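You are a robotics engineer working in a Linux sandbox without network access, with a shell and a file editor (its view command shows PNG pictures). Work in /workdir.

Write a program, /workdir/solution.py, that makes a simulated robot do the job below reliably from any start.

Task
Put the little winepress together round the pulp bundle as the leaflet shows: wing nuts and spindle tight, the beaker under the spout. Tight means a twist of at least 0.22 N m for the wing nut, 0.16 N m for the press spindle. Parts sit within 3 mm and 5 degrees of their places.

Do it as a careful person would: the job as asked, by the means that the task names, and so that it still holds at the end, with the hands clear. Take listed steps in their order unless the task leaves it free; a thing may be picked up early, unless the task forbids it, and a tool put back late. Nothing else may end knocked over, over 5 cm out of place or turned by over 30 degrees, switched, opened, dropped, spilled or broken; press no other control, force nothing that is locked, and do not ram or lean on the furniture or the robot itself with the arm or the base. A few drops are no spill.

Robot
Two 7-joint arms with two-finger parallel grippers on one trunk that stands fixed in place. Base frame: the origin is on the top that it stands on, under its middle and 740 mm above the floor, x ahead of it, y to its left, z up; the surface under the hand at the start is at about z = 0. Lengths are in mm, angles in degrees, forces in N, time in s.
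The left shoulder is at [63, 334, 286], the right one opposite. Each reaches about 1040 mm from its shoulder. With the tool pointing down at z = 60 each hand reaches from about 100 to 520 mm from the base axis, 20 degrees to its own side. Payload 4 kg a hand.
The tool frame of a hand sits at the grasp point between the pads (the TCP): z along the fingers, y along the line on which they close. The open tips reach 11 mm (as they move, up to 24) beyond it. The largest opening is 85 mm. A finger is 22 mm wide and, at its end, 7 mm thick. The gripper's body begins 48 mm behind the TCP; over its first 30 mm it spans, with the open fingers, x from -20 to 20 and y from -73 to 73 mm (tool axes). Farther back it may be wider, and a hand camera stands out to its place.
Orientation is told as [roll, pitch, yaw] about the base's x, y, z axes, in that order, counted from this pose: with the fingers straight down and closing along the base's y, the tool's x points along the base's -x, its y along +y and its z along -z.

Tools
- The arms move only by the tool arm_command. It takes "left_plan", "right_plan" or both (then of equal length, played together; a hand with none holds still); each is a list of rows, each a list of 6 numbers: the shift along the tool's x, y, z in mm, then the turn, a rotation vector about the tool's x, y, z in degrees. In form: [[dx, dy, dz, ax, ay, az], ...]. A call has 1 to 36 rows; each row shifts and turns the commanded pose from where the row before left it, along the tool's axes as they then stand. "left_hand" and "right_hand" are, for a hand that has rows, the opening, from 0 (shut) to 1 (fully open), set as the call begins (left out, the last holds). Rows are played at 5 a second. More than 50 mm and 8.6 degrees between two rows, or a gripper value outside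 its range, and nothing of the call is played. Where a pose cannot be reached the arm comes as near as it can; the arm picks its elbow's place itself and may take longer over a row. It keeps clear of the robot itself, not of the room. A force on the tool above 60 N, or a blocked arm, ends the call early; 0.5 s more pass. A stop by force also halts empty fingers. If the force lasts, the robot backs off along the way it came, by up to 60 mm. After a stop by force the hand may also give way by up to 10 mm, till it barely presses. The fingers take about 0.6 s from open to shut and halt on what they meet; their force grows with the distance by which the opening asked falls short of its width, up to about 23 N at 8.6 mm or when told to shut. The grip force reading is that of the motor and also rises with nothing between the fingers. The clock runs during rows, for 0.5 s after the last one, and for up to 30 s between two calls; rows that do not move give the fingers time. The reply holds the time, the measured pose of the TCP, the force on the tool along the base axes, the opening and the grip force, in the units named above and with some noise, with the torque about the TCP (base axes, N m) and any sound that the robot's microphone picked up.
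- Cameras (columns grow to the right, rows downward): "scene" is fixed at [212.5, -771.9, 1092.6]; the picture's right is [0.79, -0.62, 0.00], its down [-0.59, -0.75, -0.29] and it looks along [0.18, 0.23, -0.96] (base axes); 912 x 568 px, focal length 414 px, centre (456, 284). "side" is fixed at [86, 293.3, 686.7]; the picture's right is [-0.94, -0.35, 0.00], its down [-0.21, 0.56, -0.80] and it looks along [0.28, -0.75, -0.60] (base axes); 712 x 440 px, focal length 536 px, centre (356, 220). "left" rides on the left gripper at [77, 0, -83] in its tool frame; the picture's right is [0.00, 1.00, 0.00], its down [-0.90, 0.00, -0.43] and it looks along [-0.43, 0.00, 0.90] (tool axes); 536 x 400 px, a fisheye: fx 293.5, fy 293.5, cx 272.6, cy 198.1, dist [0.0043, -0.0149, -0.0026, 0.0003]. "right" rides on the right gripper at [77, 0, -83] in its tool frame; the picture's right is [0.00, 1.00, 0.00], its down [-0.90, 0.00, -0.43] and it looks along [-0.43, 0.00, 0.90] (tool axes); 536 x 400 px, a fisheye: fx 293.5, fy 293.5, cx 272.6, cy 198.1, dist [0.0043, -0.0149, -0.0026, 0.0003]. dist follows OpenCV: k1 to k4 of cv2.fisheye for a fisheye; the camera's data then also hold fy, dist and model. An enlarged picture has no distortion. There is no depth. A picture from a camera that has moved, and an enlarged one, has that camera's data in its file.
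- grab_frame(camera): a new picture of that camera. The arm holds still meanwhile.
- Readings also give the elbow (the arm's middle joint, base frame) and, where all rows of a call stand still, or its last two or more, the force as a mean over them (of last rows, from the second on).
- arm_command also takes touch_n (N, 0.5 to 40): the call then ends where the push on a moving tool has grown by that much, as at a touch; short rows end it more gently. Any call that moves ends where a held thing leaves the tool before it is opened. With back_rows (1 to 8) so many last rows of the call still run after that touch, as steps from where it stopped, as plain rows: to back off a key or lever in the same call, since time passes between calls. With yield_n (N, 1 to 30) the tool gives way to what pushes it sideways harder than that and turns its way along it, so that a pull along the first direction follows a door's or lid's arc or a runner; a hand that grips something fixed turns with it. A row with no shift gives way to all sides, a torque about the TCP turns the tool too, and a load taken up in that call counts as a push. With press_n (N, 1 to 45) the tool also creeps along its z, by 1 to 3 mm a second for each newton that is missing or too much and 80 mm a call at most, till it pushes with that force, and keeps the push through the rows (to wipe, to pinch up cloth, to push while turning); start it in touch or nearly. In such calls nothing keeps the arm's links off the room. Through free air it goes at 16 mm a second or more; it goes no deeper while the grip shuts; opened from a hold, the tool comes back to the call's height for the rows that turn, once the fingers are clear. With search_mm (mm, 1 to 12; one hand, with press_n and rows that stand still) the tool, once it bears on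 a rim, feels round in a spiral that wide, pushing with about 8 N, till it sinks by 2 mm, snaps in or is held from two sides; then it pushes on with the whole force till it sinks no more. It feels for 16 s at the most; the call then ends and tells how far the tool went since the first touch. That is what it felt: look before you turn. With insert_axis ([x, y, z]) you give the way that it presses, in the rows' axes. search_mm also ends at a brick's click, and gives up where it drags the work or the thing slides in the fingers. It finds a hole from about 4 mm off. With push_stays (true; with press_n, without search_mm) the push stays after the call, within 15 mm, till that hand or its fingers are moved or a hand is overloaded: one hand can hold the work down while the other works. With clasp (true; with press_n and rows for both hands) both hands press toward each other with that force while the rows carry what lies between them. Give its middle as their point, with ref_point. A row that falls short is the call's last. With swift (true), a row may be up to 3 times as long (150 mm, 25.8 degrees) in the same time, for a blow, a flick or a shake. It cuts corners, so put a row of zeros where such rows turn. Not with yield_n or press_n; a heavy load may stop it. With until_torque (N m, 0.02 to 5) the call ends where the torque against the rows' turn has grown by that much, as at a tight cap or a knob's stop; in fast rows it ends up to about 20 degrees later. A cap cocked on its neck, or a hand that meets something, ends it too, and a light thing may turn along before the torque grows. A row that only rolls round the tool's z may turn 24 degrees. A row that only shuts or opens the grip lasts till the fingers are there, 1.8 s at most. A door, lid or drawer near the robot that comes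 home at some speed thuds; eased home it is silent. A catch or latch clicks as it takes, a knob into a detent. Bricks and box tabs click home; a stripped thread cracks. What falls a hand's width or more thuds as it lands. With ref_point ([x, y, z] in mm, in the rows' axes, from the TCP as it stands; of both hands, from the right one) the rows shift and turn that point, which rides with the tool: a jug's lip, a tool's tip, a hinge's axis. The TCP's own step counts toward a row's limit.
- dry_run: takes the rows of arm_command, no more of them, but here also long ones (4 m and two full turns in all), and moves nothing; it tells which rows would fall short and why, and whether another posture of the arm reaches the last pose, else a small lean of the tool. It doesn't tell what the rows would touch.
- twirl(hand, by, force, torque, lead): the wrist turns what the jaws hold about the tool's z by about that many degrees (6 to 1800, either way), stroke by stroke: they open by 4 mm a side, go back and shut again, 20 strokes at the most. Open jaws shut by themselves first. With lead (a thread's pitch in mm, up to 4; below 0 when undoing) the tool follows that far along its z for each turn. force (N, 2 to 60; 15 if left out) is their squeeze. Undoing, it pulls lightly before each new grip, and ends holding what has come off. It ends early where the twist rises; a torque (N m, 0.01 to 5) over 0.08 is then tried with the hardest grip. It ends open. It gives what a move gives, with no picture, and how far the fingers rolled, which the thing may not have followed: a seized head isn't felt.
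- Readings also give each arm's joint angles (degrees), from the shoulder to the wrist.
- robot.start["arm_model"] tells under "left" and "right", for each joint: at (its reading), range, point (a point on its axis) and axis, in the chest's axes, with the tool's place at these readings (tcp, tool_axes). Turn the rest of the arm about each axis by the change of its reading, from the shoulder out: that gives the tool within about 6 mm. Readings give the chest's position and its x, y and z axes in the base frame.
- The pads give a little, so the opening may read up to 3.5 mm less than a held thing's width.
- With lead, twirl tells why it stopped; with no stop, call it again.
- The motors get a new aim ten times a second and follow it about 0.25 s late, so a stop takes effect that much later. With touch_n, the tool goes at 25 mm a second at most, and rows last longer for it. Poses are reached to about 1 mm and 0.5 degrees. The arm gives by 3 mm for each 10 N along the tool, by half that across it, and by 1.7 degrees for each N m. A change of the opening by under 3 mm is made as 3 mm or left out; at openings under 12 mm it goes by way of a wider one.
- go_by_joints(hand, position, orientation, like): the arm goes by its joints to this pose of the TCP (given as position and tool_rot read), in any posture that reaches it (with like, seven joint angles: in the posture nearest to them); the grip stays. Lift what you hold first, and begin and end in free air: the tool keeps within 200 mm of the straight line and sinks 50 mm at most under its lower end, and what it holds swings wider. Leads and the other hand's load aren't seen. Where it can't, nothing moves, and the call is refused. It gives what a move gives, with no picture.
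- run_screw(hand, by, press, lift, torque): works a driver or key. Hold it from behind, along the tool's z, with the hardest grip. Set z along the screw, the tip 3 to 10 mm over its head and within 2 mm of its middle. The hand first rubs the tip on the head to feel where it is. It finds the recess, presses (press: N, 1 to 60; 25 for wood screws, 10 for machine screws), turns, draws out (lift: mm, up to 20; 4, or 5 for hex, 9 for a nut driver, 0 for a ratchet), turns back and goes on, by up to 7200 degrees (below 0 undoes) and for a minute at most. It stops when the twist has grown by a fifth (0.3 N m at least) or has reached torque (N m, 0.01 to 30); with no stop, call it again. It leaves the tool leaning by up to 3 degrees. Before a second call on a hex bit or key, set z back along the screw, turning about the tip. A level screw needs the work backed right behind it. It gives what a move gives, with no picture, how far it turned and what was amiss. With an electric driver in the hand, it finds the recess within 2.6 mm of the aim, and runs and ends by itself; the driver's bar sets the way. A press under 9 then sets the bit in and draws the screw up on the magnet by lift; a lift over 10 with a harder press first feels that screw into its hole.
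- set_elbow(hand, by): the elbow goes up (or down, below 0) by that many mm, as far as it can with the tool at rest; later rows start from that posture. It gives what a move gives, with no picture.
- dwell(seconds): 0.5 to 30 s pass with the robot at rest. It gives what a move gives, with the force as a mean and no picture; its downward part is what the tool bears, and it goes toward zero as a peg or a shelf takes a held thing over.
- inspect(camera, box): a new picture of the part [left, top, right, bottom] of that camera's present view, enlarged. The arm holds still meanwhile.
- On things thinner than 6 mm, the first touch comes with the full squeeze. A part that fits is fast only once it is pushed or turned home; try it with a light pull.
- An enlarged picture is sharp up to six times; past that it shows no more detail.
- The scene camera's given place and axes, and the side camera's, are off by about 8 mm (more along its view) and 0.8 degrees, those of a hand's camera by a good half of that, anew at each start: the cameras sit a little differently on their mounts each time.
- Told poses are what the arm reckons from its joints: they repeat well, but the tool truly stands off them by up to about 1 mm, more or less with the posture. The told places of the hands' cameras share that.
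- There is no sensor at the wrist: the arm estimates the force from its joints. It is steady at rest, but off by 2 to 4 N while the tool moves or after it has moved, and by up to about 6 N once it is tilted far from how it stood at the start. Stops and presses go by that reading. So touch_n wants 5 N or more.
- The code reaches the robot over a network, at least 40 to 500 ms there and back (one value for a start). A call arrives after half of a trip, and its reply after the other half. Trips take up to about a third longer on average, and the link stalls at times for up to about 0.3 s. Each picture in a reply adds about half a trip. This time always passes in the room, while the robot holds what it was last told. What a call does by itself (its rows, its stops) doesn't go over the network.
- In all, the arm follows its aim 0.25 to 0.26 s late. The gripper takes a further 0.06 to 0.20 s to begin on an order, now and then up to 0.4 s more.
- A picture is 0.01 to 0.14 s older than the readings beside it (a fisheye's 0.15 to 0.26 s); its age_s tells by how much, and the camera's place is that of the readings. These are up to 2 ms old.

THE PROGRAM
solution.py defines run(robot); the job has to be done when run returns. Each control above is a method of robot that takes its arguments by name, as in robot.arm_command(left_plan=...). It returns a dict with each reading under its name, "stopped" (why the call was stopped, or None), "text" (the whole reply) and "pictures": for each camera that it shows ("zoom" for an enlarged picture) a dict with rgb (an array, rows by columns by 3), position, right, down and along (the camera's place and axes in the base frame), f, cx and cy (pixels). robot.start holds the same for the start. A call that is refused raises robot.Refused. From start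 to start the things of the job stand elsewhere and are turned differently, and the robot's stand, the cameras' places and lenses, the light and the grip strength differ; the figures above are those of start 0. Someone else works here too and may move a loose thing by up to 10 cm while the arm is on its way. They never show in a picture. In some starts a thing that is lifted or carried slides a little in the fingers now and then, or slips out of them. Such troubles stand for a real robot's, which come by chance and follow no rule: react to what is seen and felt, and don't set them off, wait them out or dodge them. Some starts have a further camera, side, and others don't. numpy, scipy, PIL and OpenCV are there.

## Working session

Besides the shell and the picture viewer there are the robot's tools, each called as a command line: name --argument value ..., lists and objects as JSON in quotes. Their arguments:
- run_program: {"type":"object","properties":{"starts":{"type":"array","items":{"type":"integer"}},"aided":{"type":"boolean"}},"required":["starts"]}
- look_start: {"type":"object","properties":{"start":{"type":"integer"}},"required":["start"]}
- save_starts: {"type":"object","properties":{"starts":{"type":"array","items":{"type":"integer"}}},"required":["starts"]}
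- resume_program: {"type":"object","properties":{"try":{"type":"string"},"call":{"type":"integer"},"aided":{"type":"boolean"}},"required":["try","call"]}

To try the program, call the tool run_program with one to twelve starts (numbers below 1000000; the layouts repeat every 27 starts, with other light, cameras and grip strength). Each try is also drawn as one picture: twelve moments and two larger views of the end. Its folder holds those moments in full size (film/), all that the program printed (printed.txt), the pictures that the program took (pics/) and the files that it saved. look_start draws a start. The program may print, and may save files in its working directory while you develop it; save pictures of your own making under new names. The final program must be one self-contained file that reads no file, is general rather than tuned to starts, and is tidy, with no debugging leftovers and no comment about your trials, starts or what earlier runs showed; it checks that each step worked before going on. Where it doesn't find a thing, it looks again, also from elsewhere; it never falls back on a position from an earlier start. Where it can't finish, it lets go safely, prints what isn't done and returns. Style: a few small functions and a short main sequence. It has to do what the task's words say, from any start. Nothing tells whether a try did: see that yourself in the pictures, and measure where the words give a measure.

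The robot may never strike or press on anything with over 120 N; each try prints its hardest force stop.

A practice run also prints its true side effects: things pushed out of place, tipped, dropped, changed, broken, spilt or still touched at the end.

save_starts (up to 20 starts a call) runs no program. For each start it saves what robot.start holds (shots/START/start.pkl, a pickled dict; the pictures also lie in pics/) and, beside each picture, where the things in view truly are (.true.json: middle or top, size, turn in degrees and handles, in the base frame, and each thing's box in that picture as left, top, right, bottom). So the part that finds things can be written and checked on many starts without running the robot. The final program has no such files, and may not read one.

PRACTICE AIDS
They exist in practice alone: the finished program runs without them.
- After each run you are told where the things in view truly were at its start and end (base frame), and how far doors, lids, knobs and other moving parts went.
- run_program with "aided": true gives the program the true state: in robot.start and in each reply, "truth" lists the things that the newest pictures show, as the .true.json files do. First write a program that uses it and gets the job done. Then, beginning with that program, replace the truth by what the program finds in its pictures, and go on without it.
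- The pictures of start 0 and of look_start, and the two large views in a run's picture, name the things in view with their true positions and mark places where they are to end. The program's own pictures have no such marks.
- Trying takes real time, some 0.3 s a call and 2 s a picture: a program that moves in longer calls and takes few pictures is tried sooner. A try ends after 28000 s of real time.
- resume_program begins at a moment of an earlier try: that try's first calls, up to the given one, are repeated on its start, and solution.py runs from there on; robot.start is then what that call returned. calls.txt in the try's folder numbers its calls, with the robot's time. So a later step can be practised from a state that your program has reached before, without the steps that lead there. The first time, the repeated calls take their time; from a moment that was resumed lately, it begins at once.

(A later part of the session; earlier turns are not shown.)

```bash
cd /workdir && cat src/40_motion.py src/50_bench.py
```

```text
# ---------------------------------------------------------------- the arm

SHOULDER = np.array([60, -330, 286])
UPPER_ARM, FOREARM, HAND = 421, 314, 310
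MAP_CORNER, MAP_CELL, MAP_SIZE = np.array([-200, -1200]), 2, (900, 600)


def joints(T):
    """The joint angles (7 x ...) at which the arm reaches tool poses T with its elbow up."""
    def turn(a, b, axis):
        return np.arctan2((np.cross(a, b) * axis).sum(-1), (a * b).sum(-1))

    way = T[..., :3, 2]
    wrist = T[..., :3, 3] - HAND * way - SHOULDER
    span = norm(wrist, axis=-1)
    swing = np.arctan2(wrist[..., 1], wrist[..., 0])
    elbow = np.arccos(np.clip((span ** 2 - UPPER_ARM ** 2 - FOREARM ** 2) / (2 * UPPER_ARM * FOREARM), -1, 1))
    lift = np.arccos(wrist[..., 2] / span) - np.arctan2(FOREARM * np.sin(elbow), UPPER_ARM + FOREARM * np.cos(elbow))
    out = np.sin(lift + elbow)
    forearm = np.stack([out * np.cos(swing), out * np.sin(swing), np.cos(lift + elbow)], -1)
    across = np.stack([-np.sin(swing), np.cos(swing), 0 * swing], -1)
    hinge = np.cross(forearm, way)
    bend = np.arctan2(norm(hinge, axis=-1), (forearm * way).sum(-1))
    return np.degrees([swing, lift, 0 * swing, elbow, turn(across, hinge, -forearm), bend,
                       turn(hinge, -T[..., :3, 1], -way)])


def strain(T):
    """How awkward tool poses are for the arm: infinite out of reach, 0 in easy reach."""
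    swing, _, _, elbow, twist, bend, spin = joints(T)
    slack = np.array([(143.5 - elbow) / 10, (elbow - 10) / 25, (113 - bend) / 15, (bend - 12) / 15,
                      (150 - abs(twist)) / 50, (165 - abs(spin)) / 50, (150 - abs(swing)) / 30])
    return np.where(slack.min(0) > 0, (np.clip(1 - slack, 0, 1) ** 2).sum(0), np.inf)


def line(A, B, mm=45, degrees=8):
    """Poses after A on the straight way to B."""
    d = gap(A, B)
    count = int(max(norm(d[:3]) / mm, norm(d[3:]) / degrees)) + 1
    return A @ step(np.outer(np.arange(1, count + 1) / count, d))


def through(corners, mm):
    return np.concatenate([line(A, B, mm) for A, B in zip(corners, corners[1:])])


def way_out(T, aside, first, rise):
    """The corners of a way from T: up by first, to the side by the shift aside, and on up to rise."""
    return [T, raised(T, first), aside @ raised(T, first), aside @ raised(T, rise)]


def to_polar(T):
    """A tool pose as radius and bearing from the shoulder, height, lean about x and y, and yaw."""
    offset, axis = T[:3, 3] - SHOULDER, np.cross([0, 0, -1], T[:3, 2])
    lean = axis / (norm(axis) + 1e-9) * (180 - tilt(T))
    yaw = bearing((inv(step([0, 0, 0, *lean])) @ T @ DOWN)[:3, 0])
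    return np.array([norm(offset[:2]), bearing(offset), T[2, 3], lean[0], lean[1], yaw])


def from_polar(p):
    r, swing, z, lean_x, lean_y, yaw = np.transpose(p)
    x, y, o = SHOULDER[0] + r * np.cos(np.radians(swing)), SHOULDER[1] + r * np.sin(np.radians(swing)), 0 * r
    return step(np.stack([x, y, z, lean_x, lean_y, o], -1)) @ step(np.stack([o, o, o, o, o, yaw], -1)) @ DOWN


def overhead(p, height, lean):
    """Polar pose p lifted to height, with that share of its lean, and drawn into easy reach."""
    p = np.array([p[0], p[1], max(p[2], height), p[3] * lean, p[4] * lean, p[5]])
    radii = p[0] + np.array(sorted(range(-250, 251, 10), key=abs))
    elbows = joints(from_polar([[r, *p[1:]] for r in radii]))[3]
    p[0] = radii[np.argmax((elbows > 22) & (elbows < 141) & (radii > 130))]
    return p


def routes(A, B):
    """Ways from A to B: up, round the shoulder and down again."""
    a, b = to_polar(A), to_polar(B)
    for height, lean, wrap in product((0, 160, 230, 290, 350, 400), (1, 0), (0, 360, -360)):
        end = b + [0, 0, 0, 0, 0, wrap]
        if abs(end[5] - a[5]) > 400:
            continue
        corners, path = [a, overhead(a, height, lean), overhead(end, height, lean), end], [A[None]]
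        for p, q in zip(corners, corners[1:]):
            fine = from_polar(np.linspace(p, q, 9))
            d = gap(fine[:-1], fine[1:])
            count = int(np.ceil(8 * max(norm(d[:, :3], axis=1).max() / 45, norm(d[:, 3:], axis=1).max() / 8.2) - 0.01))
            path += [from_polar(np.linspace(p, q, count + 1))] * (count > 0)
        yield np.concatenate(path)


class Room:
    """How high things stand on the table, as a map with a close margin and one with a wide one."""

    def __init__(self, things):
        heights = np.zeros(MAP_SIZE, np.float32)
        solids = [placed(X, solid) for shape, X in things for solid in shape.solids]
        for solid in sorted(solids, key=lambda s: s[:, 2].max()):
            cells = np.round((solid[:, :2] - MAP_CORNER) / MAP_CELL).astype(np.int32)
            cv2.fillConvexPoly(heights, cv2.convexHull(cells), float(solid[:, 2].max()))
        self.close, self.wide = (cv2.dilate(heights, cv2.getStructuringElement(cv2.MORPH_ELLIPSE, (n, n))) + above
                                 for n, above in ((3, 1), (17, 14)))

    def height(self, points, wide=False):
        cells = np.round((points[..., :2] - MAP_CORNER) / MAP_CELL).astype(int)
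        cells = np.clip(cells, 0, np.array(MAP_SIZE[::-1]) - 1)
        return (self.wide if wide else self.close)[cells[..., 1], cells[..., 0]]

    def hits(self, T, points, wide=False):
        """Whether the points, carried to each of the poses T, would touch anything."""
        at = placed(T, points)
        return (at[..., 2] < self.height(at, wide)).any(-1)

    def cost(self, path, points):
        """The length of a path, with more for close passes; infinite if it is barred."""
        if np.isinf(strain(path[2:])).any() or (abs(np.diff(joints(path[2:])[[4, 6]])) > 60).any():
            return np.inf
        fine = (path[:-1, None] @ step(gap(path[:-1], path[1:])[:, None] * [[0], [1 / 3], [2 / 3]])).reshape(-1, 4, 4)
        clear_of_ends = np.minimum(*(norm(gap(end, fine), axis=1) for end in path[[0, -1]]))
        if self.hits(fine[clear_of_ends > 12], points).any():
            return np.inf
        return len(path) + 3 * self.hits(fine[clear_of_ends > 40], points, wide=True).sum()


class Hand:
    """The right hand: where it is, where it was sent, and its moves."""

    def __init__(self, robot):
        self.robot = robot
        self.read(robot.start)
        self.aim = self.at

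    def read(self, reply):
        roll, pitch, yaw = reply['right_tool_rot']
        self.at = pose(*reply['right_position'], yaw, pitch, roll) @ DOWN
        self.width, self.twist = reply['right_grip_width'], reply['right_torque'][2]
        self.reply = reply  #dev
        return reply['stopped']

    def rows(self, path):
        """The rows that lead through the poses of path, rounded as the arm takes them, and where they end."""
        rows, T = [], self.aim
        for goal in path:
            row = gap(T, goal)
            rows.append(row[:3].round(1).tolist() + row[3:].round(2).tolist())
            T = T @ step(rows[-1])
        return rows, T

    def play(self, path, width=None, **options):
        """Run through the poses of path. Returns why the move was stopped, or None."""
        if width is not None:
            options['right_hand'] = width / 85
        for first in range(0, len(path), 36):
            start, part = self.aim, path[first:first + 36]
            rows, end = self.rows(part)
            stopped = self.read(self.robot.arm_command(right_plan=rows, **options))
            self.aim = end
            trace(self, len(part), options)  #dev
            if stopped and 'measured one' not in stopped:
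                fine = np.concatenate([line(A, B, 0.2, 0.2) for A, B in zip([start, *part], part)])
                self.aim = fine[norm(gap(self.at, fine), axis=1).argmin()]
            if 'measured one' in (stopped or '') or norm(gap(self.aim, self.at)) > 9:
                self.aim = self.at
            if stopped:
                return stopped
        return None

    def move(self, goal, mm=45, wait=0, **options):
        """Go straight to goal, by mm in each row, and stay for wait rows."""
        return self.play([*line(self.aim, goal, mm), *[goal] * wait], **options)

    def roll(self, angle, pace, sink=0, wait=0, **options):
        """After wait rows, turn clockwise about the tool's axis by pace in each row, and sink along it."""
        shares = [0] * wait + [*np.linspace(0, 1, int(abs(angle) / pace) + 2)[1:]]
        return self.play([self.aim @ pose(z=sink * share, yaw=angle * share) for share in shares], **options)

    def toward(self, goal):
        """The aim that brings the hand to a goal near by, given how it now stands off its aim."""
        return self.aim @ inv(self.at) @ goal

    def grip(self, width):
        self.play([self.aim], width)
        return self.width

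    def press(self, path, **options):
        """Run through the poses of path while bearing down lightly."""
        stopped = self.play(path, press_n=8, insert_axis=(-self.aim[2, :3]).tolist(), **options)
        self.aim = self.at
        return stopped

    def feel(self):
        """Bear down on a rim and feel round for the hole. Returns whether the hand was felt to sink."""
        stopped = self.press([self.aim], search_mm=6)
        log('FEEL', self.reply['text'].split('\n')[-1], '|', self.reply['stopped'])  #dev
        return 'sank' in (stopped or '')

    def can_follow(self, path):
        every = len(path) // 36 + 1
        reply = self.robot.dry_run(right_plan=self.rows(path[::-1][::every][::-1])[0])
        if 'fall short' in reply['text']: log('  dry run:', reply['text'][:300])  #dev
        return 'fall short' not in reply['text']

    def go_by_joints(self, goal):
        """Go to goal, in free air, and end with the elbow up."""
        turn = Rotation.from_matrix((goal @ DOWN)[:3, :3]).as_euler('xyz', degrees=True)
        try:
            stopped = self.read(self.robot.go_by_joints(
                hand='right', position=goal[:3, 3].tolist(), orientation=turn.tolist(), like=joints(goal).tolist()))
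        except self.robot.Refused as error:
            raise Failed(error)
        self.aim = self.at if stopped else goal
        trace(self, 0, 'joints')  #dev


# ---------------------------------------------------------------- looking and travelling

def lookouts(again):
    """High poses from which the hand camera sees the whole table; other ones for a second look."""
    stand = pose(400, 0, 350, 270, 15) if again else pose(380, 0, 400, 90, 15)
    return [pose(*SHOULDER[:2], yaw=swing) @ stand @ DOWN for swing in range(-88 if again else -75, 76, 27)]


class Bench:
    """The hand, and what is known of the things on the table."""

    def __init__(self, robot):
        self.robot, self.hand = robot, Hand(robot)
        self.lens = robot.start['pictures']['right']
        View.mount, View.error = inv(self.hand.at) @ camera_pose(self.lens), np.eye(4)
        self.parts, self.first_views = [], []
        self.held = self.hold = self.pinched = None  # the part in the fingers, its pose there and their opening

    @property
    def base(self):
        return self.parts[0]

    def all(self, name):
        return [part for part in self.parts if part.kind.name == name]

    def things(self, *but):
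        return [(TRUNK, np.eye(4))] + [(part.kind.shape, part.X) for part in self.parts if part not in but]

    def near(self, X, reach, *but):
        """The things that may hide something at X."""
        return [(shape, Y) for shape, Y in self.things(*but)[1:]
                if norm(placed(Y, shape.skin)[:, :2] - X[:2, 3], axis=1).min() < reach]

    def racked(self, part):
        return part.kind.name == 'stave' and part is not self.held and part.X[2, 3] < 10 and tilt(part.X) < 10

    def riders(self, stand):
        """A thing and the parts that move with it."""
        return [part for part in self.parts if part is stand or stand is self.base and part.done
                or stand.kind.name == 'rack' and self.racked(part)]

    def look(self, points=None):
        """A new picture: enlarged round the points, if they take up a small part of it."""
        size = np.array(self.lens['rgb'].shape[1::-1])
        uv = to_pixels(self.lens, placed(inv(self.hand.at @ View.mount), points)) if points is not None else [0 * size, size]
        low, high = np.clip([np.min(uv, 0) - 20, np.max(uv, 0) + 20], 0, size)
        half = max(50, *(high - low) / 2)
        if half > 180:
            reply = self.robot.grab_frame(camera='right')
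        else:
            middle = np.clip((low + high) / 2, half, size - half)
            reply = self.robot.inspect(camera='right', box=[int(n) for n in (*middle - half, *middle + half)])
        load = [(self.held.kind.shape, self.hold)] if self.held and points is None else []
        return View(next(iter(reply['pictures'].values())), self.hand.width, load)

    def travel(self, goal, width=None):
        """Take the hand and what it holds to goal, clear of all things."""
        hand, room = self.hand, Room(self.things(self.held))
        points = np.vstack([gripper(round(w)).skin for w in (hand.width, width or hand.width)]
                           + ([placed(self.hold, self.held.kind.shape.skin)] if self.held else []))
        for attempt in range(2):
            cost, path = min(((room.cost(path, points), path) for path in routes(hand.aim, goal)), key=lambda way: way[0])
            log('  travel', show(goal @ DOWN), 'cost', cost, len(path), 'top', path[:, 2, 3].max().round())  #dev
            if cost < np.inf and hand.can_follow(path):
                stopped = hand.play([*path[1:], goal], width)
                if stopped:
                    raise Failed(stopped)
                if norm(gap(hand.at, goal)) < 4:
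                    return
            if not attempt:
                self.unfold(goal)
        raise Failed('the arm has no way there')

    def aside(self, X):
        """The shift that takes a part at X out from under the spout; none if it is not there."""
        under = norm((self.base.X @ UNDER_SPOUT - X)[:3, 3]) < 30
        return pose(*-28 * under * self.base.X[:3, 1])

    def check_grip(self):
        """Make sure that the held part is still between the fingers."""
        if self.hand.width < self.pinched * 0.4:
            part, self.held = self.held, None
            part.X = self.hand.at @ self.hold
            self.search(part)
            raise Failed(f'the {part.kind.name} has slipped out')

    def let_go(self, part, width):
        """Open the fingers to that width and draw them back from a part."""
        if self.held:
            part.X, self.held = self.hand.at @ self.hold, None
        self.hand.grip(width)
        self.hand.play(through(way_out(self.hand.aim, self.aside(part.X), 15, HOVER), 20))
        self.hand.grip(85)

    def unfold(self, goal):
        """Rise, and take an easy posture high above goal."""
        self.hand.move(raised(self.hand.aim, max(0, 380 - self.hand.aim[2, 3])))
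        self.hand.go_by_joints(from_polar(overhead(to_polar(goal), 400, 0)))

    def park_left(self):
        """Take the left arm out of the way."""
        x, y, z = self.robot.start['left_position']
        corners = [T @ DOWN for T in (pose(x, y, z), pose(460, y, 420), pose(380, 330, 450, 30), pose(150, 680, 450, 100))]
        path = np.concatenate([corners[:1], through(corners, 45)])
        self.robot.arm_command(left_plan=gap(path[:-1], path[1:]).tolist())

    def overview(self, again=False):
        """Wide pictures of the whole table."""
        views = []
        for T in lookouts(again)[::1 if bearing(self.hand.aim[:3, 3] - SHOULDER) < 0 else -1]:
            self.travel(T, None if self.held else 85)
            views.append(self.look())
        return views

    def find(self, name, chart, last=None):
        """The pose at which a chart best shows a further part of that kind, or None; it was last seen at last."""
        kind, found = KINDS[name], [(0.06, None)]
        guesses = chart.matches(kind, Room(self.things()), last is not None)
        holder, places = HOLDERS.get(name, ('', ()))
        for X in guesses + [stand.X @ place for stand in self.all(holder) for place in places]:
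            others, points = self.near(X, 150), placed(X, kind.shape.skin[::5])
            views = clearest(chart.views, points, others)
            if name == 'base':
                X, quality = fit(PRESS, X, views[:1], (6, 6, 5, 0.7, 0.7, 3))
            else:
                X, quality = kind.fit(X, views, others, 3)
            score, away = quality * chart.likeness(kind, X), 0 if last is None else norm((X - last)[:2, 3])
            if away > 30 and match(kind.shape, X, clearest(self.first_views, points, others), ()) > 0.6 * quality:
                score /= 3  # that has lain there all along
            if name == 'leaflet' and X[:2, 0] @ X[:2, 3] < 300:
                continue  # it stands behind the work and faces the robot
            if all(norm(part.centre - kind.centre(X)) > 18 for part in self.all(name)):
                found.append((score / (1 + (away / 400) ** 2), X))
                log('  candidate', name, show(X), round(quality, 2), round(found[-1][0], 2))  #dev
        return max(found, key=itemgetter(0))[1]

    def discover(self, names, views, last=None):
        """Find a further part of each of those kinds; what the views do not show is looked for from elsewhere."""
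        chart = Chart(views, self.things())
        for name in names:
            X = self.find(name, chart, last)
            if X is None:
                X = self.find(name, Chart(self.overview(again=True), self.things()), last)
            if X is None:
                raise Failed(f'the {name} is not to be seen')
            log('found', name, show(X))  #dev
            yield X

    def survey(self):
        """Find the press, the parts and what is in the way, and calibrate the camera."""
        self.park_left()
        self.hand.go_by_joints(lookouts(False)[1])
        views = self.first_views = self.overview()
        for names in (('base', 'leaflet'),
                      ('rack', 'block', 'beam', 'hoop', 'follower', 'bundle', 'beaker', 'spindle', 'nut', 'nut')):
            for name, X in zip(names, self.discover(names, views)):
                self.parts.append(Part(KINDS[name], X))
            if 'base' in names:
                self.calibrate(self.base)
        self.parts += [Part(KINDS['stave'], self.all('rack')[0].X @ pocket) for pocket in POCKETS]

    def search(self, part):
        """Find a part that is not where it was thought to be; returns how far from there it is."""
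        log('SEARCH', part.kind.name)  #dev
        part.searches += 1
        if part.searches > 10:
            raise Failed(f'the {part.kind.name} is lost')
        views, known, riders = self.overview(), self.parts, self.riders(part)
        self.parts = [other for other in known if other not in riders and other is not self.held]
        try:
            X = next(self.discover([part.kind.name], views, part.X))
        finally:
            self.parts = known
        if tilt(X) < 45:
            X = min(spun(X, part.kind.period or 360), key=lambda X: norm(gap(part.X, X)))
        before, shift = part.centre, X @ inv(part.X)
        for rider in riders:
            rider.X = shift @ rider.X
        return norm(part.centre - before)

    def sight(self, part, reach):
        """Put the pose of a part right by a close look, or else search for it; returns whether it was there."""
        view, rack, kind = self.look(part.skin), self.all('rack')[0], part.kind
        if self.racked(part):
            self.check_stand(rack, view)
        if self.locate(part, view, reach):
            return True
        if (not self.racked(part) or self.search(rack) < 8) and self.search(part) < 25:  # it lies in another way
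            others, spot = self.near(part.X, 150, part), pose(*part.centre[:2])
            X, quality = max((kind.fit(spot @ X, [view], others, 8) for X in kind.stances(True, 16)), key=itemgetter(1))
            log('restance', round(quality, 2), show(X)); keep(view, kind.shape, X, others)  #dev
            part.X = X if quality > kind.match else part.X
        return False

    def locate(self, part, view, reach=2, slack=None):
        """Put the pose of a part right by a close view; returns whether it is there."""
        kind, others = part.kind, self.near(part.X, 150, part)
        doubts = [(reach, slack), (9, 2), (4, 10)]
        if self.racked(part) or part.done:
            doubts = [(2, 2, 20) if part.done else (1.5, slack)]
        X, quality = narrowest((kind.fit(part.X, [view], others, *doubt) for doubt in doubts), 1.3 * kind.match)
        log('locate', part.kind.name, round(quality, 2), show(X), 'moved', gap(part.X, X)); keep(view, part.kind.shape, X, self.near(part.X, 150, part))  #dev
        if quality > kind.match:
            part.X = X
        return quality > kind.match

    def check_hold(self, view):
        """Put right how the held part sits in the fingers; returns whether it shows there."""
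        kind, pivot = self.held.kind, view.tool @ pose(z=15)
        fits = (fit(kind.shape, view.tool @ self.hold, [view], (slide, 0.7, slide, skew, swing, skew), (), pivot)
                for slide, swing, skew in ((1.3, 1, 0.8), (3, 4, 1), (6, 8, 1), (5, 18, 9)))
        X, quality = narrowest(fits, 1.5 * kind.match)
        log('hold', kind.name, round(quality, 2), 'moved', gap(pivot, X @ inv(view.tool @ self.hold) @ pivot)); keep(view, kind.shape, X, ())  #dev
        if quality > kind.match:
            self.hold = inv(view.tool) @ X
        return quality > kind.match

    def check_stand(self, stand, view, *loose):
        """Put right where the press or the rack stands, with all that it holds; returns whether it is there."""
        riders = [part for part in self.riders(stand) if part not in loose]
        group = Group([(part.kind.shape, inv(stand.X) @ part.X) for part in riders])
        others = [(part.kind.shape, part.X) for part in loose]
        others += [(self.held.kind.shape, view.tool @ self.hold)] if self.held else []
        fits = (fit(group, raised(stand.X, -stand.X[2, 3]), [view], (far, far, 1, 0, 0, turn), others)
                for far, turn in ((1.5, 0.3), (6, 2)))
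        X, quality = narrowest(fits, 1.6 * stand.kind.match)
        log('press' if stand is self.base else 'rack', round(quality, 2), 'moved', gap(stand.X, X)); keep(view, group, X, others)  #dev
        shift = X @ inv(stand.X)
        for part in riders if quality > stand.kind.match else ():
            part.X = shift @ part.X
        return quality > stand.kind.match

    def calibrate(self, base):
        """Look at the press from several sides, to learn its place and how the camera sits."""
        views, swing = [], bearing(base.X[:3, 3] - SHOULDER)
        for yaw, height in ((35, 330), (95, 190), (155, 330), (215, 190), (275, 330)):
            T = pose(*base.X[:2, 3], height, swing + yaw) @ pose(-30, 0, 0, 0, 10) @ DOWN
            if strain(T) < 1.5:
                self.travel(T)
                views.append(self.look(placed(base.X, np.vstack([circle(95, 70), circle(30, 4, 0, -116)]))))
        fingers = finger_faces(self.hand.grip(20))
        close_up = self.look(placed(self.hand.at, fingers.marks[:, :3]))
        base.X, base.done = calibrate(views, base.X, close_up, fingers), True
```

```bash
cd /workdir && cat src/55_grips.py src/60_work.py
```

```text
# ---------------------------------------------------------------- choosing grips

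CLEARANCE = 13  # by so much the fingers open wider than a part, to take it and to let it go
HOVER = 55  # the hand looks at a part from this far above its grip
FREE_SPOTS = [placed(pose(*SHOULDER[:2], yaw=swing), np.array([[r, 0, 0]]))[0]
              for r in (400, 330, 470) for swing in (-45, -70, -20, 20, 45, 70)]

Grip = namedtuple('Grip', 'cost T width job seat')  # a tool pose, and the seat of the job that it is good for


class Job:
    """The poses in which a part may end; it is lowered into them from rise above.

    They ride with the press unless they are on_table. The part may be let go from drop above them,
    or where it stops within depth of them, and has to sit no more than within to their side.
    A loose part can be slid about there.
    """

    def __init__(self, seats, rise, depth, within=3, drop=0, loose=False, on_table=False):
        self.seats, self.rise, self.depth, self.within = np.array(seats), rise, depth, within
        self.drop, self.loose, self.on_table = drop, loose, on_table

    def frame(self, bench):
        return np.eye(4) if self.on_table else bench.base.X


def grips(kind, pinches, X):
    """The tool poses from which a part at X can be pinched, each with the width to expect."""
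    slender = np.ptp(kind.shape.skin, axis=0).argmax() == 2
    for frame, width, depth, most in pinches:
        C = X @ frame
        for side, lean in product((1, -1) if abs(C[2, 1]) < 0.45 else (), range(-most, most + 1, 5)):
            level = pose(*C[:3, 3], bearing(side * C[:3, 1]) - 90)
            sin, cos = abs(np.sin(np.radians(lean))), np.cos(np.radians(lean))
            x = min(0.15 * abs(lean), 11 - depth * sin)  # towards the lower corner of the leaning pad
            z = finger_reach(width) - (depth - (11 - x) * sin) / cos
            T = level @ pose(pitch=lean) @ DOWN @ pose(x * np.sign(lean), 0, -z)
            sight = (C - T @ View.mount)[:3, 3]
            if not slender or abs(sight @ X[:3, 2]) < 0.95 * norm(sight):  # seen end on, its tilt would not show
                yield T, width


def effort(T, room, width, aside, rise):
    """How awkward it is to work at tool poses T and to get away from them; infinite where it can't be done."""
    cost = strain(T) + 0.5 * strain(aside @ raised(T, rise)) + ((180 - tilt(T)) / 45) ** 2
    cost[tilt(T) < 112] = np.inf
    points, fine = np.vstack([gripper(round(w)).skin for w in (width, width + CLEARANCE)]), np.isfinite(cost)
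    tips, body, T = points[points[:, 2] > -12], points[points[:, 2] <= -12], T[fine]
    barred = (room.hits(raised(T, 8), tips) | room.hits(raised(T, -3), body)
              | room.hits(aside @ raised(T, HOVER - 3), gripper(85).skin))
    cost[fine] += np.where(barred, np.inf, room.hits(T, body[body[:, 2] < -45], wide=True))
    return cost


def easiest_seat(bench, job, hold, width, room):
    """The cost of the easiest seat of a job for a part that is held like that, and that seat."""
    goals = raised(job.frame(bench) @ job.seats, job.drop)
    costs = effort(goals @ inv(hold), room, width, bench.aside(goals[0]), job.rise)
    costs += abs(joints(goals @ inv(hold))[6]) / 300
    return costs.min(), job.seats[costs.argmin()]


def best_grip(bench, part, X, job, room):
    """The easiest grip that takes a part from X to a seat of the job; grips tried before count as harder."""
    kind, best = part.kind, Grip(np.inf, None, None, job, None)
    options = list(grips(kind, kind.pinches + kind.weak * job.on_table, X))
    for width in dict.fromkeys(width for _, width in options):
        T = np.array([T for T, w in options if w == width])
        cost = effort(T, room, width, bench.aside(X), HOVER) + norm(gap(bench.hand.aim, T)[:, 3:], axis=1) / 300
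        cost += sum(norm(gap(failed, T)[:, 3:], axis=1) < 12 for failed in part.tried)
        for i in np.argsort(cost):
            if cost[i] < best.cost:
                more, seat = easiest_seat(bench, job, inv(T[i]) @ X, width, room)
                best = min(best, Grip(cost[i] + more, T[i], width, job, seat), key=lambda grip: grip.cost)
        if best.cost < np.inf:
            break
    return best


def stops(bench, part, room):
    """Where a part can be set down to be gripped anew: first upright, then lying."""
    def homes(*names):
        return [X for name in names for other in bench.all(name) for X in other.homes]

    def on_table(rest):
        spots = [part.centre] + [X[:3, 3] for X in homes('hoop', 'follower', 'beam')] + FREE_SPOTS
        poses = [pose(*spot[:2], 0, yaw) @ rest for spot in spots for yaw in range(0, 360, 30)]
        free = [X for X in poses if not room.hits(raised(X, 16), skin, wide=True)]
        return Job(free[:48], 25, 8, drop=2, on_table=True)

    skin = part.kind.shape.skin
    if part.kind.name == 'stave':
        pockets = [X for home in homes('stave') for X in spun(home, 180) if tilt(X) < 10]
        upright = Job([X for X in pockets if not room.hits(raised(X, 35), skin)], 35, 10, on_table=True)
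    elif part.kind.name == 'spindle':
        upright = Job(spun(bench.all('block')[0].X @ IN_BLOCK[0], 30), 45, 14, on_table=True)
    else:
        upright = on_table(pose())
    resting = [on_table(rest) for rest in part.kind.rests + part.kind.falls if tilt(rest) > 45]
    return [stop for stop in (upright, *resting) if len(stop.seats)]


def plan_drag(bench, part, room):
    """The tool pose at which to touch a part on its top, and the shift that takes it most into the open."""
    def crowding(shift):
        way = placed(step(np.outer(np.arange(1, 7) / 6, gap(np.eye(4), shift))), skin + (0, 0, 3))
        return (5 * (way[..., 2] < room.height(way)).mean() + (way[-1, :, 2] + 13 < room.height(way[-1], True)).mean()
                + norm(way[-1].mean(0) - bench.base.centre) / 3000)

    skin, ends = part.skin, np.ptp(part.kind.shape.skin, axis=0)
    shift = min((pose(*way) for way in circle(70, 0, corners=16)), key=crowding)
    along = part.X[:2, ends.argmax()] * max(0, ends.max() / 2 - 20)
    T = np.array([pose(*part.centre[:2] + share * along, skin[:, 2].max(), yaw, lean) @ DOWN @ pose(z=-finger_reach(0))
                  for share, yaw, lean in product((0, 1, -1), range(0, 360, 20), (0, 15, -15, 30, -30))])
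    costs = sum(effort(poses, room, 0, np.eye(4), HOVER) for poses in (T, shift @ T)) + np.arange(len(T)) / len(T) / 5
    if np.isinf(costs).all():
        raise Failed(f'the {part.kind.name} lies out of reach')
    return T[costs.argmin()], shift


def plan(bench, part, job):
    """The grip for the job itself, or else for a stop on the way to it; None if there is neither."""
    room = Room(bench.things(part))
    grip = best_grip(bench, part, part.X, job, room)
    for stop in stops(bench, part, room) if grip.T is None else ():
        costs = np.min([[best_grip(bench, part, X, onward, room).cost + 5 * (onward is not job) for X in stop.seats]
                        for onward in {job, grip.job}], axis=0)
        if np.isfinite(costs).any():
            stop.seats = stop.seats[costs < costs.min() + 0.7]
            grip = best_grip(bench, part, part.X, stop, room)
        if grip.T is not None:
            break
    log('grip', part.kind.name, 'direct' if grip.job is job else 'stop', round(grip.cost, 2), None if grip.T is None else show(grip.T @ DOWN), grip.width)  #dev
    return None if grip.T is None else grip


# ---------------------------------------------------------------- picking and placing

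def hover(bench, part, grip):
    """Go above a part, for the grip like that one which suits it as it is now seen. Returns that grip."""
    kind, X = part.kind, raised(part.X, grip.job.drop / 2 * (part.X[2, 3] > 100))  # the hoop, but no stave with it
    poses = [T for T, width in grips(kind, kind.pinches + kind.weak, X) if width == grip.width]
    T = min(poses, key=lambda T: norm(gap(grip.T, T) * (0.2, 0.2, 0.2, 1, 1, 1)), default=grip.T)
    bench.hand.move(bench.hand.toward(bench.aside(X) @ raised(T, HOVER)), wait=2)
    return grip._replace(T=T)


def drag(bench, part):
    """Draw a part on the table into the open, with the shut fingertips pressed on its top."""
    hand, room = bench.hand, Room(bench.things(part))
    T, shift = plan_drag(bench, part, room)
    log('DRAG', show(T @ DOWN), shift[:2, 3])  #dev
    bench.travel(raised(T, HOVER), 0)
    if hand.move(raised(T, -8), 10, touch_n=6):
        hand.press(line(hand.aim, shift @ hand.aim, 6))
        part.X = shift @ part.X
    hand.move(raised(hand.aim, HOVER), 20)


def approach(bench, part, job):
    """Hover over a part until two looks agree on its place. Returns the grip for it."""
    for _ in range(3):
        grip = plan(bench, part, job)
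        if grip is None:
            break
        part.tried.append(grip.T)
        bench.travel(bench.aside(part.X) @ raised(grip.T, HOVER), 85)
        for look in range(4):
            before, seen = part.centre, bench.sight(part, 2 if look else 4)
            shift = norm(part.centre[:2] - before[:2])
            if not seen or shift > 10:
                break
            grip = hover(bench, part, grip)
            if look and shift < 2.5:
                return grip
    if bench.search(part) < 25 and part.centre[2] < 40:
        drag(bench, part)
    raise Failed(f'the {part.kind.name} cannot be gripped where it lies')


def close_on(bench, part, grip):
    """From its hover, bring the fingers down round a part and shut them."""
    hand, aside = bench.hand, bench.aside(part.X)
    hand.grip(grip.width + CLEARANCE)
    hand.play(through(way_out(inv(aside) @ raised(hand.aim, -HOVER), aside, 15, HOVER)[::-1], 10), touch_n=10)
    if hand.at[2, 3] > grip.T[2, 3] + 5 or abs(hand.grip(0) - grip.width) > 4:
        bench.let_go(part, grip.width + CLEARANCE)
        raise Failed(f'the fingers missed the {part.kind.name}')


def pick(bench, part, grip):
    """From its hover, take hold of a part, lift it, and see that it has come along as it should."""
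    hand, aside = bench.hand, bench.aside(part.X)
    close_on(bench, part, grip)
    bench.held, bench.hold, bench.pinched = part, inv(hand.at) @ part.X, hand.width
    if part.X[2, 3] < 20:
        part.homes.append(part.X)
    slowly = through(way_out(hand.aim, aside, 4, 20), 5)
    hand.play([*slowly, *line(slowly[-1], raised(slowly[-1], max(30, np.ptp(part.skin[:, 2]) - 8)), 20)])
    bench.check_grip()
    if not bench.check_hold(bench.look(placed(hand.at @ bench.hold, part.kind.shape.skin))):
        raise Failed(f'the {part.kind.name} is not held as it should be')


def lower(hand, end, job, aside):
    """Bring the hand down to end, feeling for the way in if need be. Returns whether it has got there."""
    T = hand.toward(end)
    corners = way_out(T, aside, 4, job.rise)[:0:-1]
    if hand.move(corners[0], wait=1):
        return False
    hand.play(through([*corners, raised(T, -5 - job.drop)], 10), touch_n=8)
    touch = raised(hand.aim, 2)
    log('put', 'short by', gap(end, hand.at), round(hand.at[2, 3] - end[2, 3], 1))  #dev
    for _ in range(3):  # the crossbeam may find one stud at a time
        if hand.at[2, 3] < end[2, 3] + job.depth or aside[:2, 3].any() or not hand.feel():
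            break
    if hand.at[2, 3] < touch[2, 3] - 4: log('put', 'short by', gap(end, hand.at), round(hand.at[2, 3] - end[2, 3], 1))  #dev
    if hand.at[2, 3] < end[2, 3] + job.depth and norm((hand.at - end)[:2, 3]) < 8:
        return True
    hand.play(through([hand.aim, touch, aside @ raised(T, touch[2, 3] - T[2, 3]), corners[0]], 10))
    return False


def put(bench, job, seat):
    """Lower the held part onto a seat of a job and let go."""
    def goal():
        return job.frame(bench) @ seat

    hand, part, skin, aside = bench.hand, bench.held, bench.held.kind.shape.skin, bench.aside(goal())
    bench.travel(aside @ raised(goal(), job.drop + job.rise) @ inv(bench.hold))
    for _ in range(2):
        bench.check_grip()
        view = bench.look(np.vstack([placed(hand.at @ bench.hold, skin), placed(goal(), skin)]))
        if not (bench.check_hold(view) or job.on_table):
            raise Failed(f'the {part.kind.name} has slid in the fingers')
        if not (job.on_table or bench.check_stand(bench.base, view) or bench.check_stand(bench.base, bench.look())):
            bench.search(bench.base)
            raise Failed('the press does not show where it stood')
        if lower(hand, raised(goal(), job.drop) @ inv(bench.hold), job, aside):
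            bench.let_go(part, bench.pinched + CLEARANCE)
            part.X = goal()
            return
    raise Failed(f'the {part.kind.name} does not go into its place')


def set_aside(bench):
    """Put the held part down, back where it came from if that can be done."""
    hand, part = bench.hand, bench.held
    room = Room(bench.things(part))
    for stop in (Job(part.homes[-1:], 35, 10, on_table=True), *stops(bench, part, room)):
        with suppress(Failed):
            if bench.held:
                bench.check_grip()
                cost, seat = easiest_seat(bench, stop, bench.hold, bench.pinched, room)
                if cost < np.inf:
                    put(bench, stop, seat)
    if bench.held:
        hand.move(raised(hand.aim, 20 - hand.aim[2, 3]), 20, touch_n=6)
        bench.let_go(part, bench.pinched + CLEARANCE)


def offset(bench, part, seat, within):
    """How far to the side of its seat on the press a part is seen; infinite unless it is upright and down."""
    view = bench.look(np.vstack([part.skin, placed(bench.base.X, circle(70, 70))]))
    if bench.locate(part, view, 2, 1.5):
        bench.check_stand(bench.base, view, part)
        shift, ray = part.centre - part.kind.centre(bench.base.X @ seat), part.centre - view.camera[:3, 3]
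        log('offset', part.kind.name, shift - ray * shift[2] / min(ray[2], -0.6 * norm(ray)), shift[2].round(1), round(tilt(part.X), 1))  #dev
        if abs(shift[2]) < 4 and tilt(part.X) < 1.6 * within:
            return shift[:2] - ray[:2] * shift[2] / min(ray[2], -0.6 * norm(ray))  # its distance shows least well
    return np.full(2, np.inf)


def nudge(bench, part, grip, beyond):
    """Take hold of a part that stands on the press below the hand, and slide it onto its seat and so far beyond."""
    hand = bench.hand
    log('NUDGE', beyond)  #dev
    close_on(bench, part, hover(bench, part, grip._replace(T=hand.aim)))
    for _ in range(3):
        shift = offset(bench, part, grip.seat, grip.job.within) - beyond
        if not 1 < norm(shift) < 12:
            break
        before = hand.at
        hand.move(pose(*-shift) @ hand.aim, 2, wait=1)
        part.X = hand.at @ inv(before) @ part.X
    bench.let_go(part, grip.width + CLEARANCE)


def settle(bench, part, grip):
    """See that a part sits on its seat; one that stands loose there is nudged to its middle."""
    job, beyond = grip.job, np.zeros(2)
    shift = offset(bench, part, grip.seat, job.within)
    for near in (1.7, 2.1, 2.5) * job.loose:
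        if near < norm(shift) < 12:
            with suppress(Failed):
                nudge(bench, part, grip, beyond)
            shift = offset(bench, part, grip.seat, job.within)
            beyond = -0.7 * shift.clip(-3, 3)  # it may creep back as it is let go
    if norm(shift) > job.within:
        raise Failed(f'the {part.kind.name} sits badly')
    part.done, part.seat = True, grip.seat


def install(bench, part, job):
    """Bring a part to one of the seats of a job and see that it sits there."""
    trouble = Failed(f'the {part.kind.name} cannot be brought upright')
    for _ in range(10):
        try:
            grip = approach(bench, part, job)
            pick(bench, part, grip)
            put(bench, grip.job, grip.seat)
            if grip.job is job:
                return settle(bench, part, grip)
            part.tried.clear()
        except Failed as error:
            log('TROUBLE', error)  #dev
            trouble = error
            if bench.held:
                set_aside(bench)
    raise trouble


def fit_all(bench, name, seats, every, **way):
    """Put each part of a kind on a seat of its own, turned by any multiple of every."""
    for part in sorted(bench.all(name), key=lambda part: norm(part.X[:2, 3] - SHOULDER[:2])):
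        taken = [inv(bench.base.X) @ other.X for other in bench.all(name) if other.done]
        free = [seat for seat in seats if all(norm((seat - X)[:2, 3]) > 15 for X in taken)]
        install(bench, part, Job(np.concatenate([spun(seat, every) for seat in free]), **way))
        state(bench, name + str(len(taken)))  #dev


# ---------------------------------------------------------------- tightening

TIGHT = 0.4  # N m; more than is asked, since the twist is read only roughly


def straddle(bench, part, tips, hub, wide):
    """Bring the open fingers down beside the hub of a nut or the spindle, their tips at that height."""
    def over_hub():
        return spun(pose(*part.X[:2, 3], tips + finger_reach(hub), bearing(part.X[:3, 0])), 180) @ DOWN

    hand = bench.hand
    bench.travel(raised(min(over_hub(), key=lambda T: abs(joints(T)[6] - 15)), HOVER), 85)
    if not bench.locate(part, bench.look(part.skin)):
        raise Failed(f'the {part.kind.name} does not show on the press')
    T = min(over_hub(), key=lambda T: norm(gap(hand.aim, T)))
    hand.move(hand.toward(raised(T, HOVER)), wait=2, width=wide)
    if hand.move(raised(hand.aim, -HOVER), 10, touch_n=10) and hand.at[2, 3] > T[2, 3] + 3:
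        bench.let_go(part, wide)
        raise Failed(f'the fingers do not get round the {part.kind.name}')


def screw_down(hand, hub, wide, pitch, travel):
    """Turn what is between the fingers, half a turn at a time. Returns whether it has come tight."""
    idle, height = [hand.twist], hand.aim[2, 3]
    for stroke in range(22):
        free = hand.at
        if abs(hand.grip(0) - hub) > 5:
            return False
        start, turn, nearly = hand.at, joints(hand.aim)[6] + 90, (stroke + 2.5) * pitch / 2 > travel
        stopped = hand.roll(turn, 7 if nearly else 12, pitch * turn / 360, until_torque=0.35)
        log('stroke', stroke, round(turn), hand.twist, bool(stopped))  #dev
        for _ in range(14 if stopped else 0):
            hand.roll(3.5, 2)
            log('prove', round(hand.twist - np.median(idle), 2), hand.width)  #dev
            if hand.twist - np.median(idle) > TIGHT:
                return True
        shift = ((start + hand.at) / 2 - free)[:2, 3]  # a hand that is off the axis is drawn round it
        if turn > 150 and not stopped and 0.8 < norm(shift) < 6:
            log('recentre', shift)  #dev
            hand.move(pose(*shift) @ hand.aim)
        back = 180 if joints(hand.aim)[6] < -30 else 0
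        hand.roll(-back, 18, hand.aim[2, 3] - height, wait=3, width=wide)
        idle.append(hand.twist)
    return False


def tighten(bench, name, tips, hub, pitch, travel):
    """Screw each part of a kind down by travel, until it is tight, and see that it has gone down."""
    for part in bench.all(name):
        wide, seat = 2 * part.kind.shape.skin[:, 0].max() + 14, raised(part.seat, -travel)
        for _ in range(3):
            straddle(bench, part, tips, hub, wide)
            tight = screw_down(bench.hand, hub, wide, pitch, travel)
            part.X = pose(*bench.hand.at[:2, 3], seat[2, 3], bearing(bench.hand.at[:3, 0]) + 25 * tight)
            bench.let_go(part, wide)
            if norm(offset(bench, part, seat, 4)) < 8 and tight:
                break
        else:
            raise Failed(f'the {name} does not come tight')
        state(bench, 'tight' + name + str(bench.all(name).index(part)))  #dev


# ---------------------------------------------------------------- the job

def withdraw(bench):
    """Put down what the hand still holds, and take the hand clear."""
    if bench.held:
        set_aside(bench)
    with suppress(Failed):
        bench.travel(min(lookouts(False), key=lambda T: norm(gap(bench.hand.aim, T))), 85)


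STEPS = (
    ('finding the parts', Bench.survey),
    ('bundle', partial(fit_all, name='bundle', seats=[pose(z=78.5)], every=15, rise=50, depth=10, loose=True)),
    ('staves', partial(fit_all, name='stave', seats=SLOTS, every=180, rise=105, depth=7)),
    ('hoop', partial(fit_all, name='hoop', seats=[pose(z=136)], every=15, rise=38, depth=4, drop=6.5, loose=True)),
    ('follower', partial(fit_all, name='follower', seats=[pose(z=114)], every=15, rise=60, depth=12, loose=True)),
    ('crossbeam', partial(fit_all, name='beam', seats=[pose(z=172)], every=180, rise=45, depth=6)),
    ('wing nuts', partial(fit_all, name='nut', seats=STUDS, every=15, rise=25, depth=2.5)),
    ('tightening the wing nuts', partial(tighten, name='nut', tips=193, hub=18.5, pitch=1.25, travel=7.5)),
    ('spindle', partial(fit_all, name='spindle', seats=[pose(z=169)], every=15, rise=45, depth=10, within=5)),
    ('tightening the spindle', partial(tighten, name='spindle', tips=203, hub=21, pitch=1.75, travel=10.5)),
    ('beaker', partial(fit_all, name='beaker', seats=[UNDER_SPOUT], every=15, rise=70, depth=6, loose=True)),
)


def run(robot):
    _LOG[0] = None; _KEEP.clear()  #dev
    bench = Bench(robot)
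    for number, (_, action) in enumerate(STEPS):
        try:
            action(bench)
            if number == 0: state(bench, 'survey')  #dev
        except (Failed, robot.Refused) as error:
            log('GAVE UP', error)  #dev
            print(f'Stopped: {error}. Not done:', ', '.join(name for name, _ in STEPS[number:]))
            break
    else:
        print('The winepress is together.')
    withdraw(bench)
```

```bash
cd /workdir && cat t17.py; echo ----; cat samples.py; echo ----; cat t5.py; echo ----; cat src/dev.py; echo ---; cat x_nudge.py; ls
```

```text
exec(open('t5.py').read().split("if __name__")[0])
b=mock('033_start73','stave0'); n,job=jobof(2)
p=min((q for q in b.all('stave') if not q.done),key=lambda q:norm(q.X[:2,3]-(206.5,-284.1))); p.homes.append(p.X)
for X in (pose(391.6,-355.4,17,-77.4,88.8,-69.5),pose(391.6,-355.4,17,-77.4,88.8,-69.5)@pose(z=94,roll=180),pose(391,-353,4.5,90,0,90),pose(391,-357,4.5,90,0,90)):
    p.X=X; t=time.time(); g=plan(b,p,job); print(p.centre,None if g is None else (g.cost,show(g.T@DOWN),g.width,g.job is job,show(g.seat)),time.time()-t)
    try: T,s=plan_drag(b,p,Room(b.things(p))); print('   drag',show(T@DOWN),s[:2,3])
    except Failed as e: print(e)
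# restance for the beaker
st=pickle.load(open('runs/033_start72/state_tightspindle0.pkl','rb')); View.error,View.mount=st[1],st[2]
calls=[(int(l.split()[0]),float(l.split()[1])) for l in open('runs/033_start72/calls.txt') if 'inspect' in l]
fs=sorted(glob.glob('runs/033_start72/pics/*_zoom.png'),key=lambda f:int(f.split('/')[-1].split('_')[0])); k=KINDS['beaker']; ims=[]
for f in fs[-6:]:
    v=runview(f); t=time.time(); X,q=max((k.fit(pose(128,-529)@X,[v],(),8) for X in k.stances(True,16)),key=itemgetter(1)); print(q,show(X),k.centre(X),time.time()-t); ims.append(draw(v,[(k.shape,X)]))
mont('my/m.png',ims,3,400)
----
# samples(runs, name) -> list of dict(run,t,mode,view,prior,X,q)
exec(open('dv.py').read())
import re
_LOG[0]=open('/dev/null','w')
def nums(s): return [float(x) for x in re.findall(r'-?\d+\.?\d*',s)]
def unshow(v): return pose(v[0],v[1],v[2],v[5],v[4],v[3])
def samples(pattern,name):
    out=[]
    for d in sorted(glob.glob('runs/'+pattern)):
        if not os.path.exists(d+'/state_survey.pkl'): continue
        st=pickle.load(open(d+'/state_survey.pkl','rb'))
        calls=[(int(l.split()[0]),float(l.split()[1])) for l in open(d+'/calls.txt') if 'inspect' in l or 'grab_frame' in l]
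        X=hold=None; files=sorted([f for f in glob.glob(d+'/pics/*.png') if '/000_' not in f],key=lambda f:int(f.split('/')[-1].split('_')[0]))
        for l in open(d+'/log.txt'):
            w=l.split()
            if w[:1]==['t']:
                t=float(w[1]); at=unshow(nums(l[l.index('[',l.rindex('}') if '}' in l else 0):].split(']')[0]))@DOWN; width=float(l.split(' w ')[1].split()[0])
                if "'right_hand': 0.0" in l and X is not None: hold=inv(at)@X
            if w[:2] in (['locate',name],['hold',name]):
                n=next(i for i,c in enumerate(calls) if c[1]>t); f=files[n:n+1]
                if not f: continue
                mv=nums(l.split('moved')[1])
                if w[0]=='locate': X=unshow(nums(l.split('[')[1].split(']')[0])); prior=X@inv(step(mv))
                else:
                    if hold is None: continue
                    piv=at@pose(z=15); prior=at@hold; X=piv@step(mv)@inv(piv)@prior; hold=inv(at)@X
                out.append(dict(run=d[5:],t=t,mode=w[0],file=f[0],width=width,prior=prior,X=X,q=float(w[2]),err=st[1],mount=st[2],at=at))
    return out
def view_of(s):
    View.error,View.mount=s['err'],s['mount']; return runview(s['file'],s['width'])
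----
exec(open('dv.py').read())
import sys,types
_LOG[0]=open('/dev/null','w')
def mock(run,tag):
    st=pickle.load(open(f'runs/{run}/state_{tag}.pkl','rb')); View.error,View.mount=st[1],st[2]
    b=Bench.__new__(Bench); b.parts=[]; b.held=None; b.hand=types.SimpleNamespace(aim=pose(350,-450,300,90)@DOWN)
    for n,X,d,o,s in st[0]:
        p=Part(KINDS[n],X); p.done=d; p.homes=[] if o is None else o if isinstance(o,list) else [o]; b.parts.append(p)
    return b
def jobof(i):
    k=dict(STEPS[i][1].keywords); n,seats,every=k.pop('name'),k.pop('seats'),k.pop('every')
    return n,Job(np.concatenate([spun(s,every) for s in seats]),**k)
if __name__=='__main__':
  for d in sorted(glob.glob('runs/026_start*')):
    run=d[5:]; out=[]
    for i,tag in ((6,'beam0'),(8,'tightnut1'),(10,'tightspindle0')):
        if not os.path.exists(f'{d}/state_{tag}.pkl'): continue
        b=mock(run,tag); n,job=jobof(i)
        for p in b.all(n):
            t=time.time(); g=plan(b,p,job)
            if g is None: out.append(f'{n}:NONE'); continue
            end=g.job.frame(b)@g.seat@inv(p.X)@g.T
            s=f'{n}:{"D" if g.job is job else "S%.0f"%tilt(g.seat)} {g.cost:.1f} l{180-tilt(g.T):.0f}/{180-tilt(end):.0f} {time.time()-t:.0f}s'
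            if n=='beaker':
                p.X=b.base.X@g.seat@pose(2,2); g2=plan(b,p,job); s+=f' w{g.width} re:'+('None' if g2 is None else f'{g2.cost:.1f}')
            out.append(s)
    print(run[-2:]," | ".join(out),flush=True)
----
import pickle, time, os  #dev
np.set_printoptions(precision=1, suppress=True, linewidth=220)  #dev
_LOG = [None]; _KEEP = []  #dev
def log(*a):  #dev
    if _LOG[0] is None: _LOG[0] = open('log.txt', 'w')  #dev
    print(*a, file=_LOG[0], flush=True)  #dev
def show(X): return np.round([*X[:3, 3], *Rotation.from_matrix(X[:3, :3]).as_euler('xyz', degrees=True)], 1)  #dev
def trace(h, n, o):  #dev
    l = h.reply; extra = [x for x in l['text'].split('\n') if not x.startswith(('time', 'left_', 'right_', 'chest', 'right joints', 'left joints'))]  #dev
    log('   t', l['time'], n, o or '', show(h.at @ DOWN), 'err', gap(h.aim, h.at), 'F', l['right_force'], 'Tz', l['right_torque'][2], 'w', l['right_grip_width'], 'J', [round(j) for j in l['right_joint angles']], ' | '.join(extra)[:160])  #dev
def keep(view, shape, X, others):  #dev
    im = view.lens['rgb'][:, :, ::-1].copy()  #dev
    for u in view.pixels(X, view.edges(shape, X, others)[0]): cv2.circle(im, tuple(int(round(c * 16)) for c in u), 10, (0, 255, 0), -1, cv2.LINE_AA, 4)  #dev
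    _KEEP.append(1); cv2.imwrite(f'fit{len(_KEEP):03d}.jpg', im); log('     -> fit%03d' % len(_KEEP))  #dev
def state(b, tag):  #dev
    pickle.dump(([(p.kind.name, p.X, p.done, p.homes, p.seat) for p in b.parts], View.error, View.mount, []), open(f'state_{tag}.pkl', 'wb')); log('STATE', tag, 't', b.hand.reply['time'])  #dev
---
_put = put
_rng = np.random.default_rng(5)
_ON = []
def put(bench, job, seat):
    if not _ON:
        _ON.append(int(bench.base.X[0, 3] * 10) % 2); log('XNUDGE', _ON)
    if job.loose and _ON[0]:
        a = _rng.uniform(0, 6.28) + bench.base.X[0, 3]
        r = 2.0 if bench.held.kind.name == 'follower' else 2.8
        seat = pose(r * np.cos(a), r * np.sin(a)) @ seat
    _put(bench, job, seat)
__pycache__
all_truth.txt
an.py
build.py
dv.py
e1.py
e2.py
e3.py
e4.py
e5.py
ed.py
fit001.jpg
fit002.jpg
fit003.jpg
fit004.jpg
fit005.jpg
fit006.jpg
fit007.jpg
fit008.jpg
fit009.jpg
fit010.jpg
fit011.jpg
fit012.jpg
fit013.jpg
fit014.jpg
fit015.jpg
fit016.jpg
fit017.jpg
fit018.jpg
fit019.jpg
fit020.jpg
fit021.jpg
fit022.jpg
fit023.jpg
fit024.jpg
fit025.jpg
fit026.jpg
fit027.jpg
fit028.jpg
fit029.jpg
fit030.jpg
fit031.jpg
fit032.jpg
fit033.jpg
fit034.jpg
fit035.jpg
fit036.jpg
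fit037.jpg
fit038.jpg
fit039.jpg
fit040.jpg
fit041.jpg
fit042.jpg
fit043.jpg
fit044.jpg
fit045.jpg
fit046.jpg
fit047.jpg
fit048.jpg
fit049.jpg
fit050.jpg
fit051.jpg
fit052.jpg
fit053.jpg
fit054.jpg
fitlab.py
fits.py
g1.py
g2.py
g3.py
g4.py
geo.py
hp.py
ld.py
lg.sh
lib0.py
lib1.py
mk.py
mont.py
my
pb.py
pics
runs
samples.py
seg.sh
shots
slips.py
solution.py
src
src_026
src_030
src_033
st.py
start0
t1.py
t10.py
t11.py
t12.py
t13.py
t14.py
t15.py
t16.py
t17.py
t18.py
t2.py
t3.py
t4.py
t5.py
t6.py
t7.py
t8.py
t9.py
tb.py
tc.py
tcol.py
td.py
te.py
tf.py
th.py
th2.py
th3.py
tj.py
tk.py
tp.py
ts.py
tsp.py
tsp2.py
tt.py
tv.py
x1.py
x2.py
x3.py
x4.py
x5.py
x6.py
x_feel.py
x_nudge.py
```

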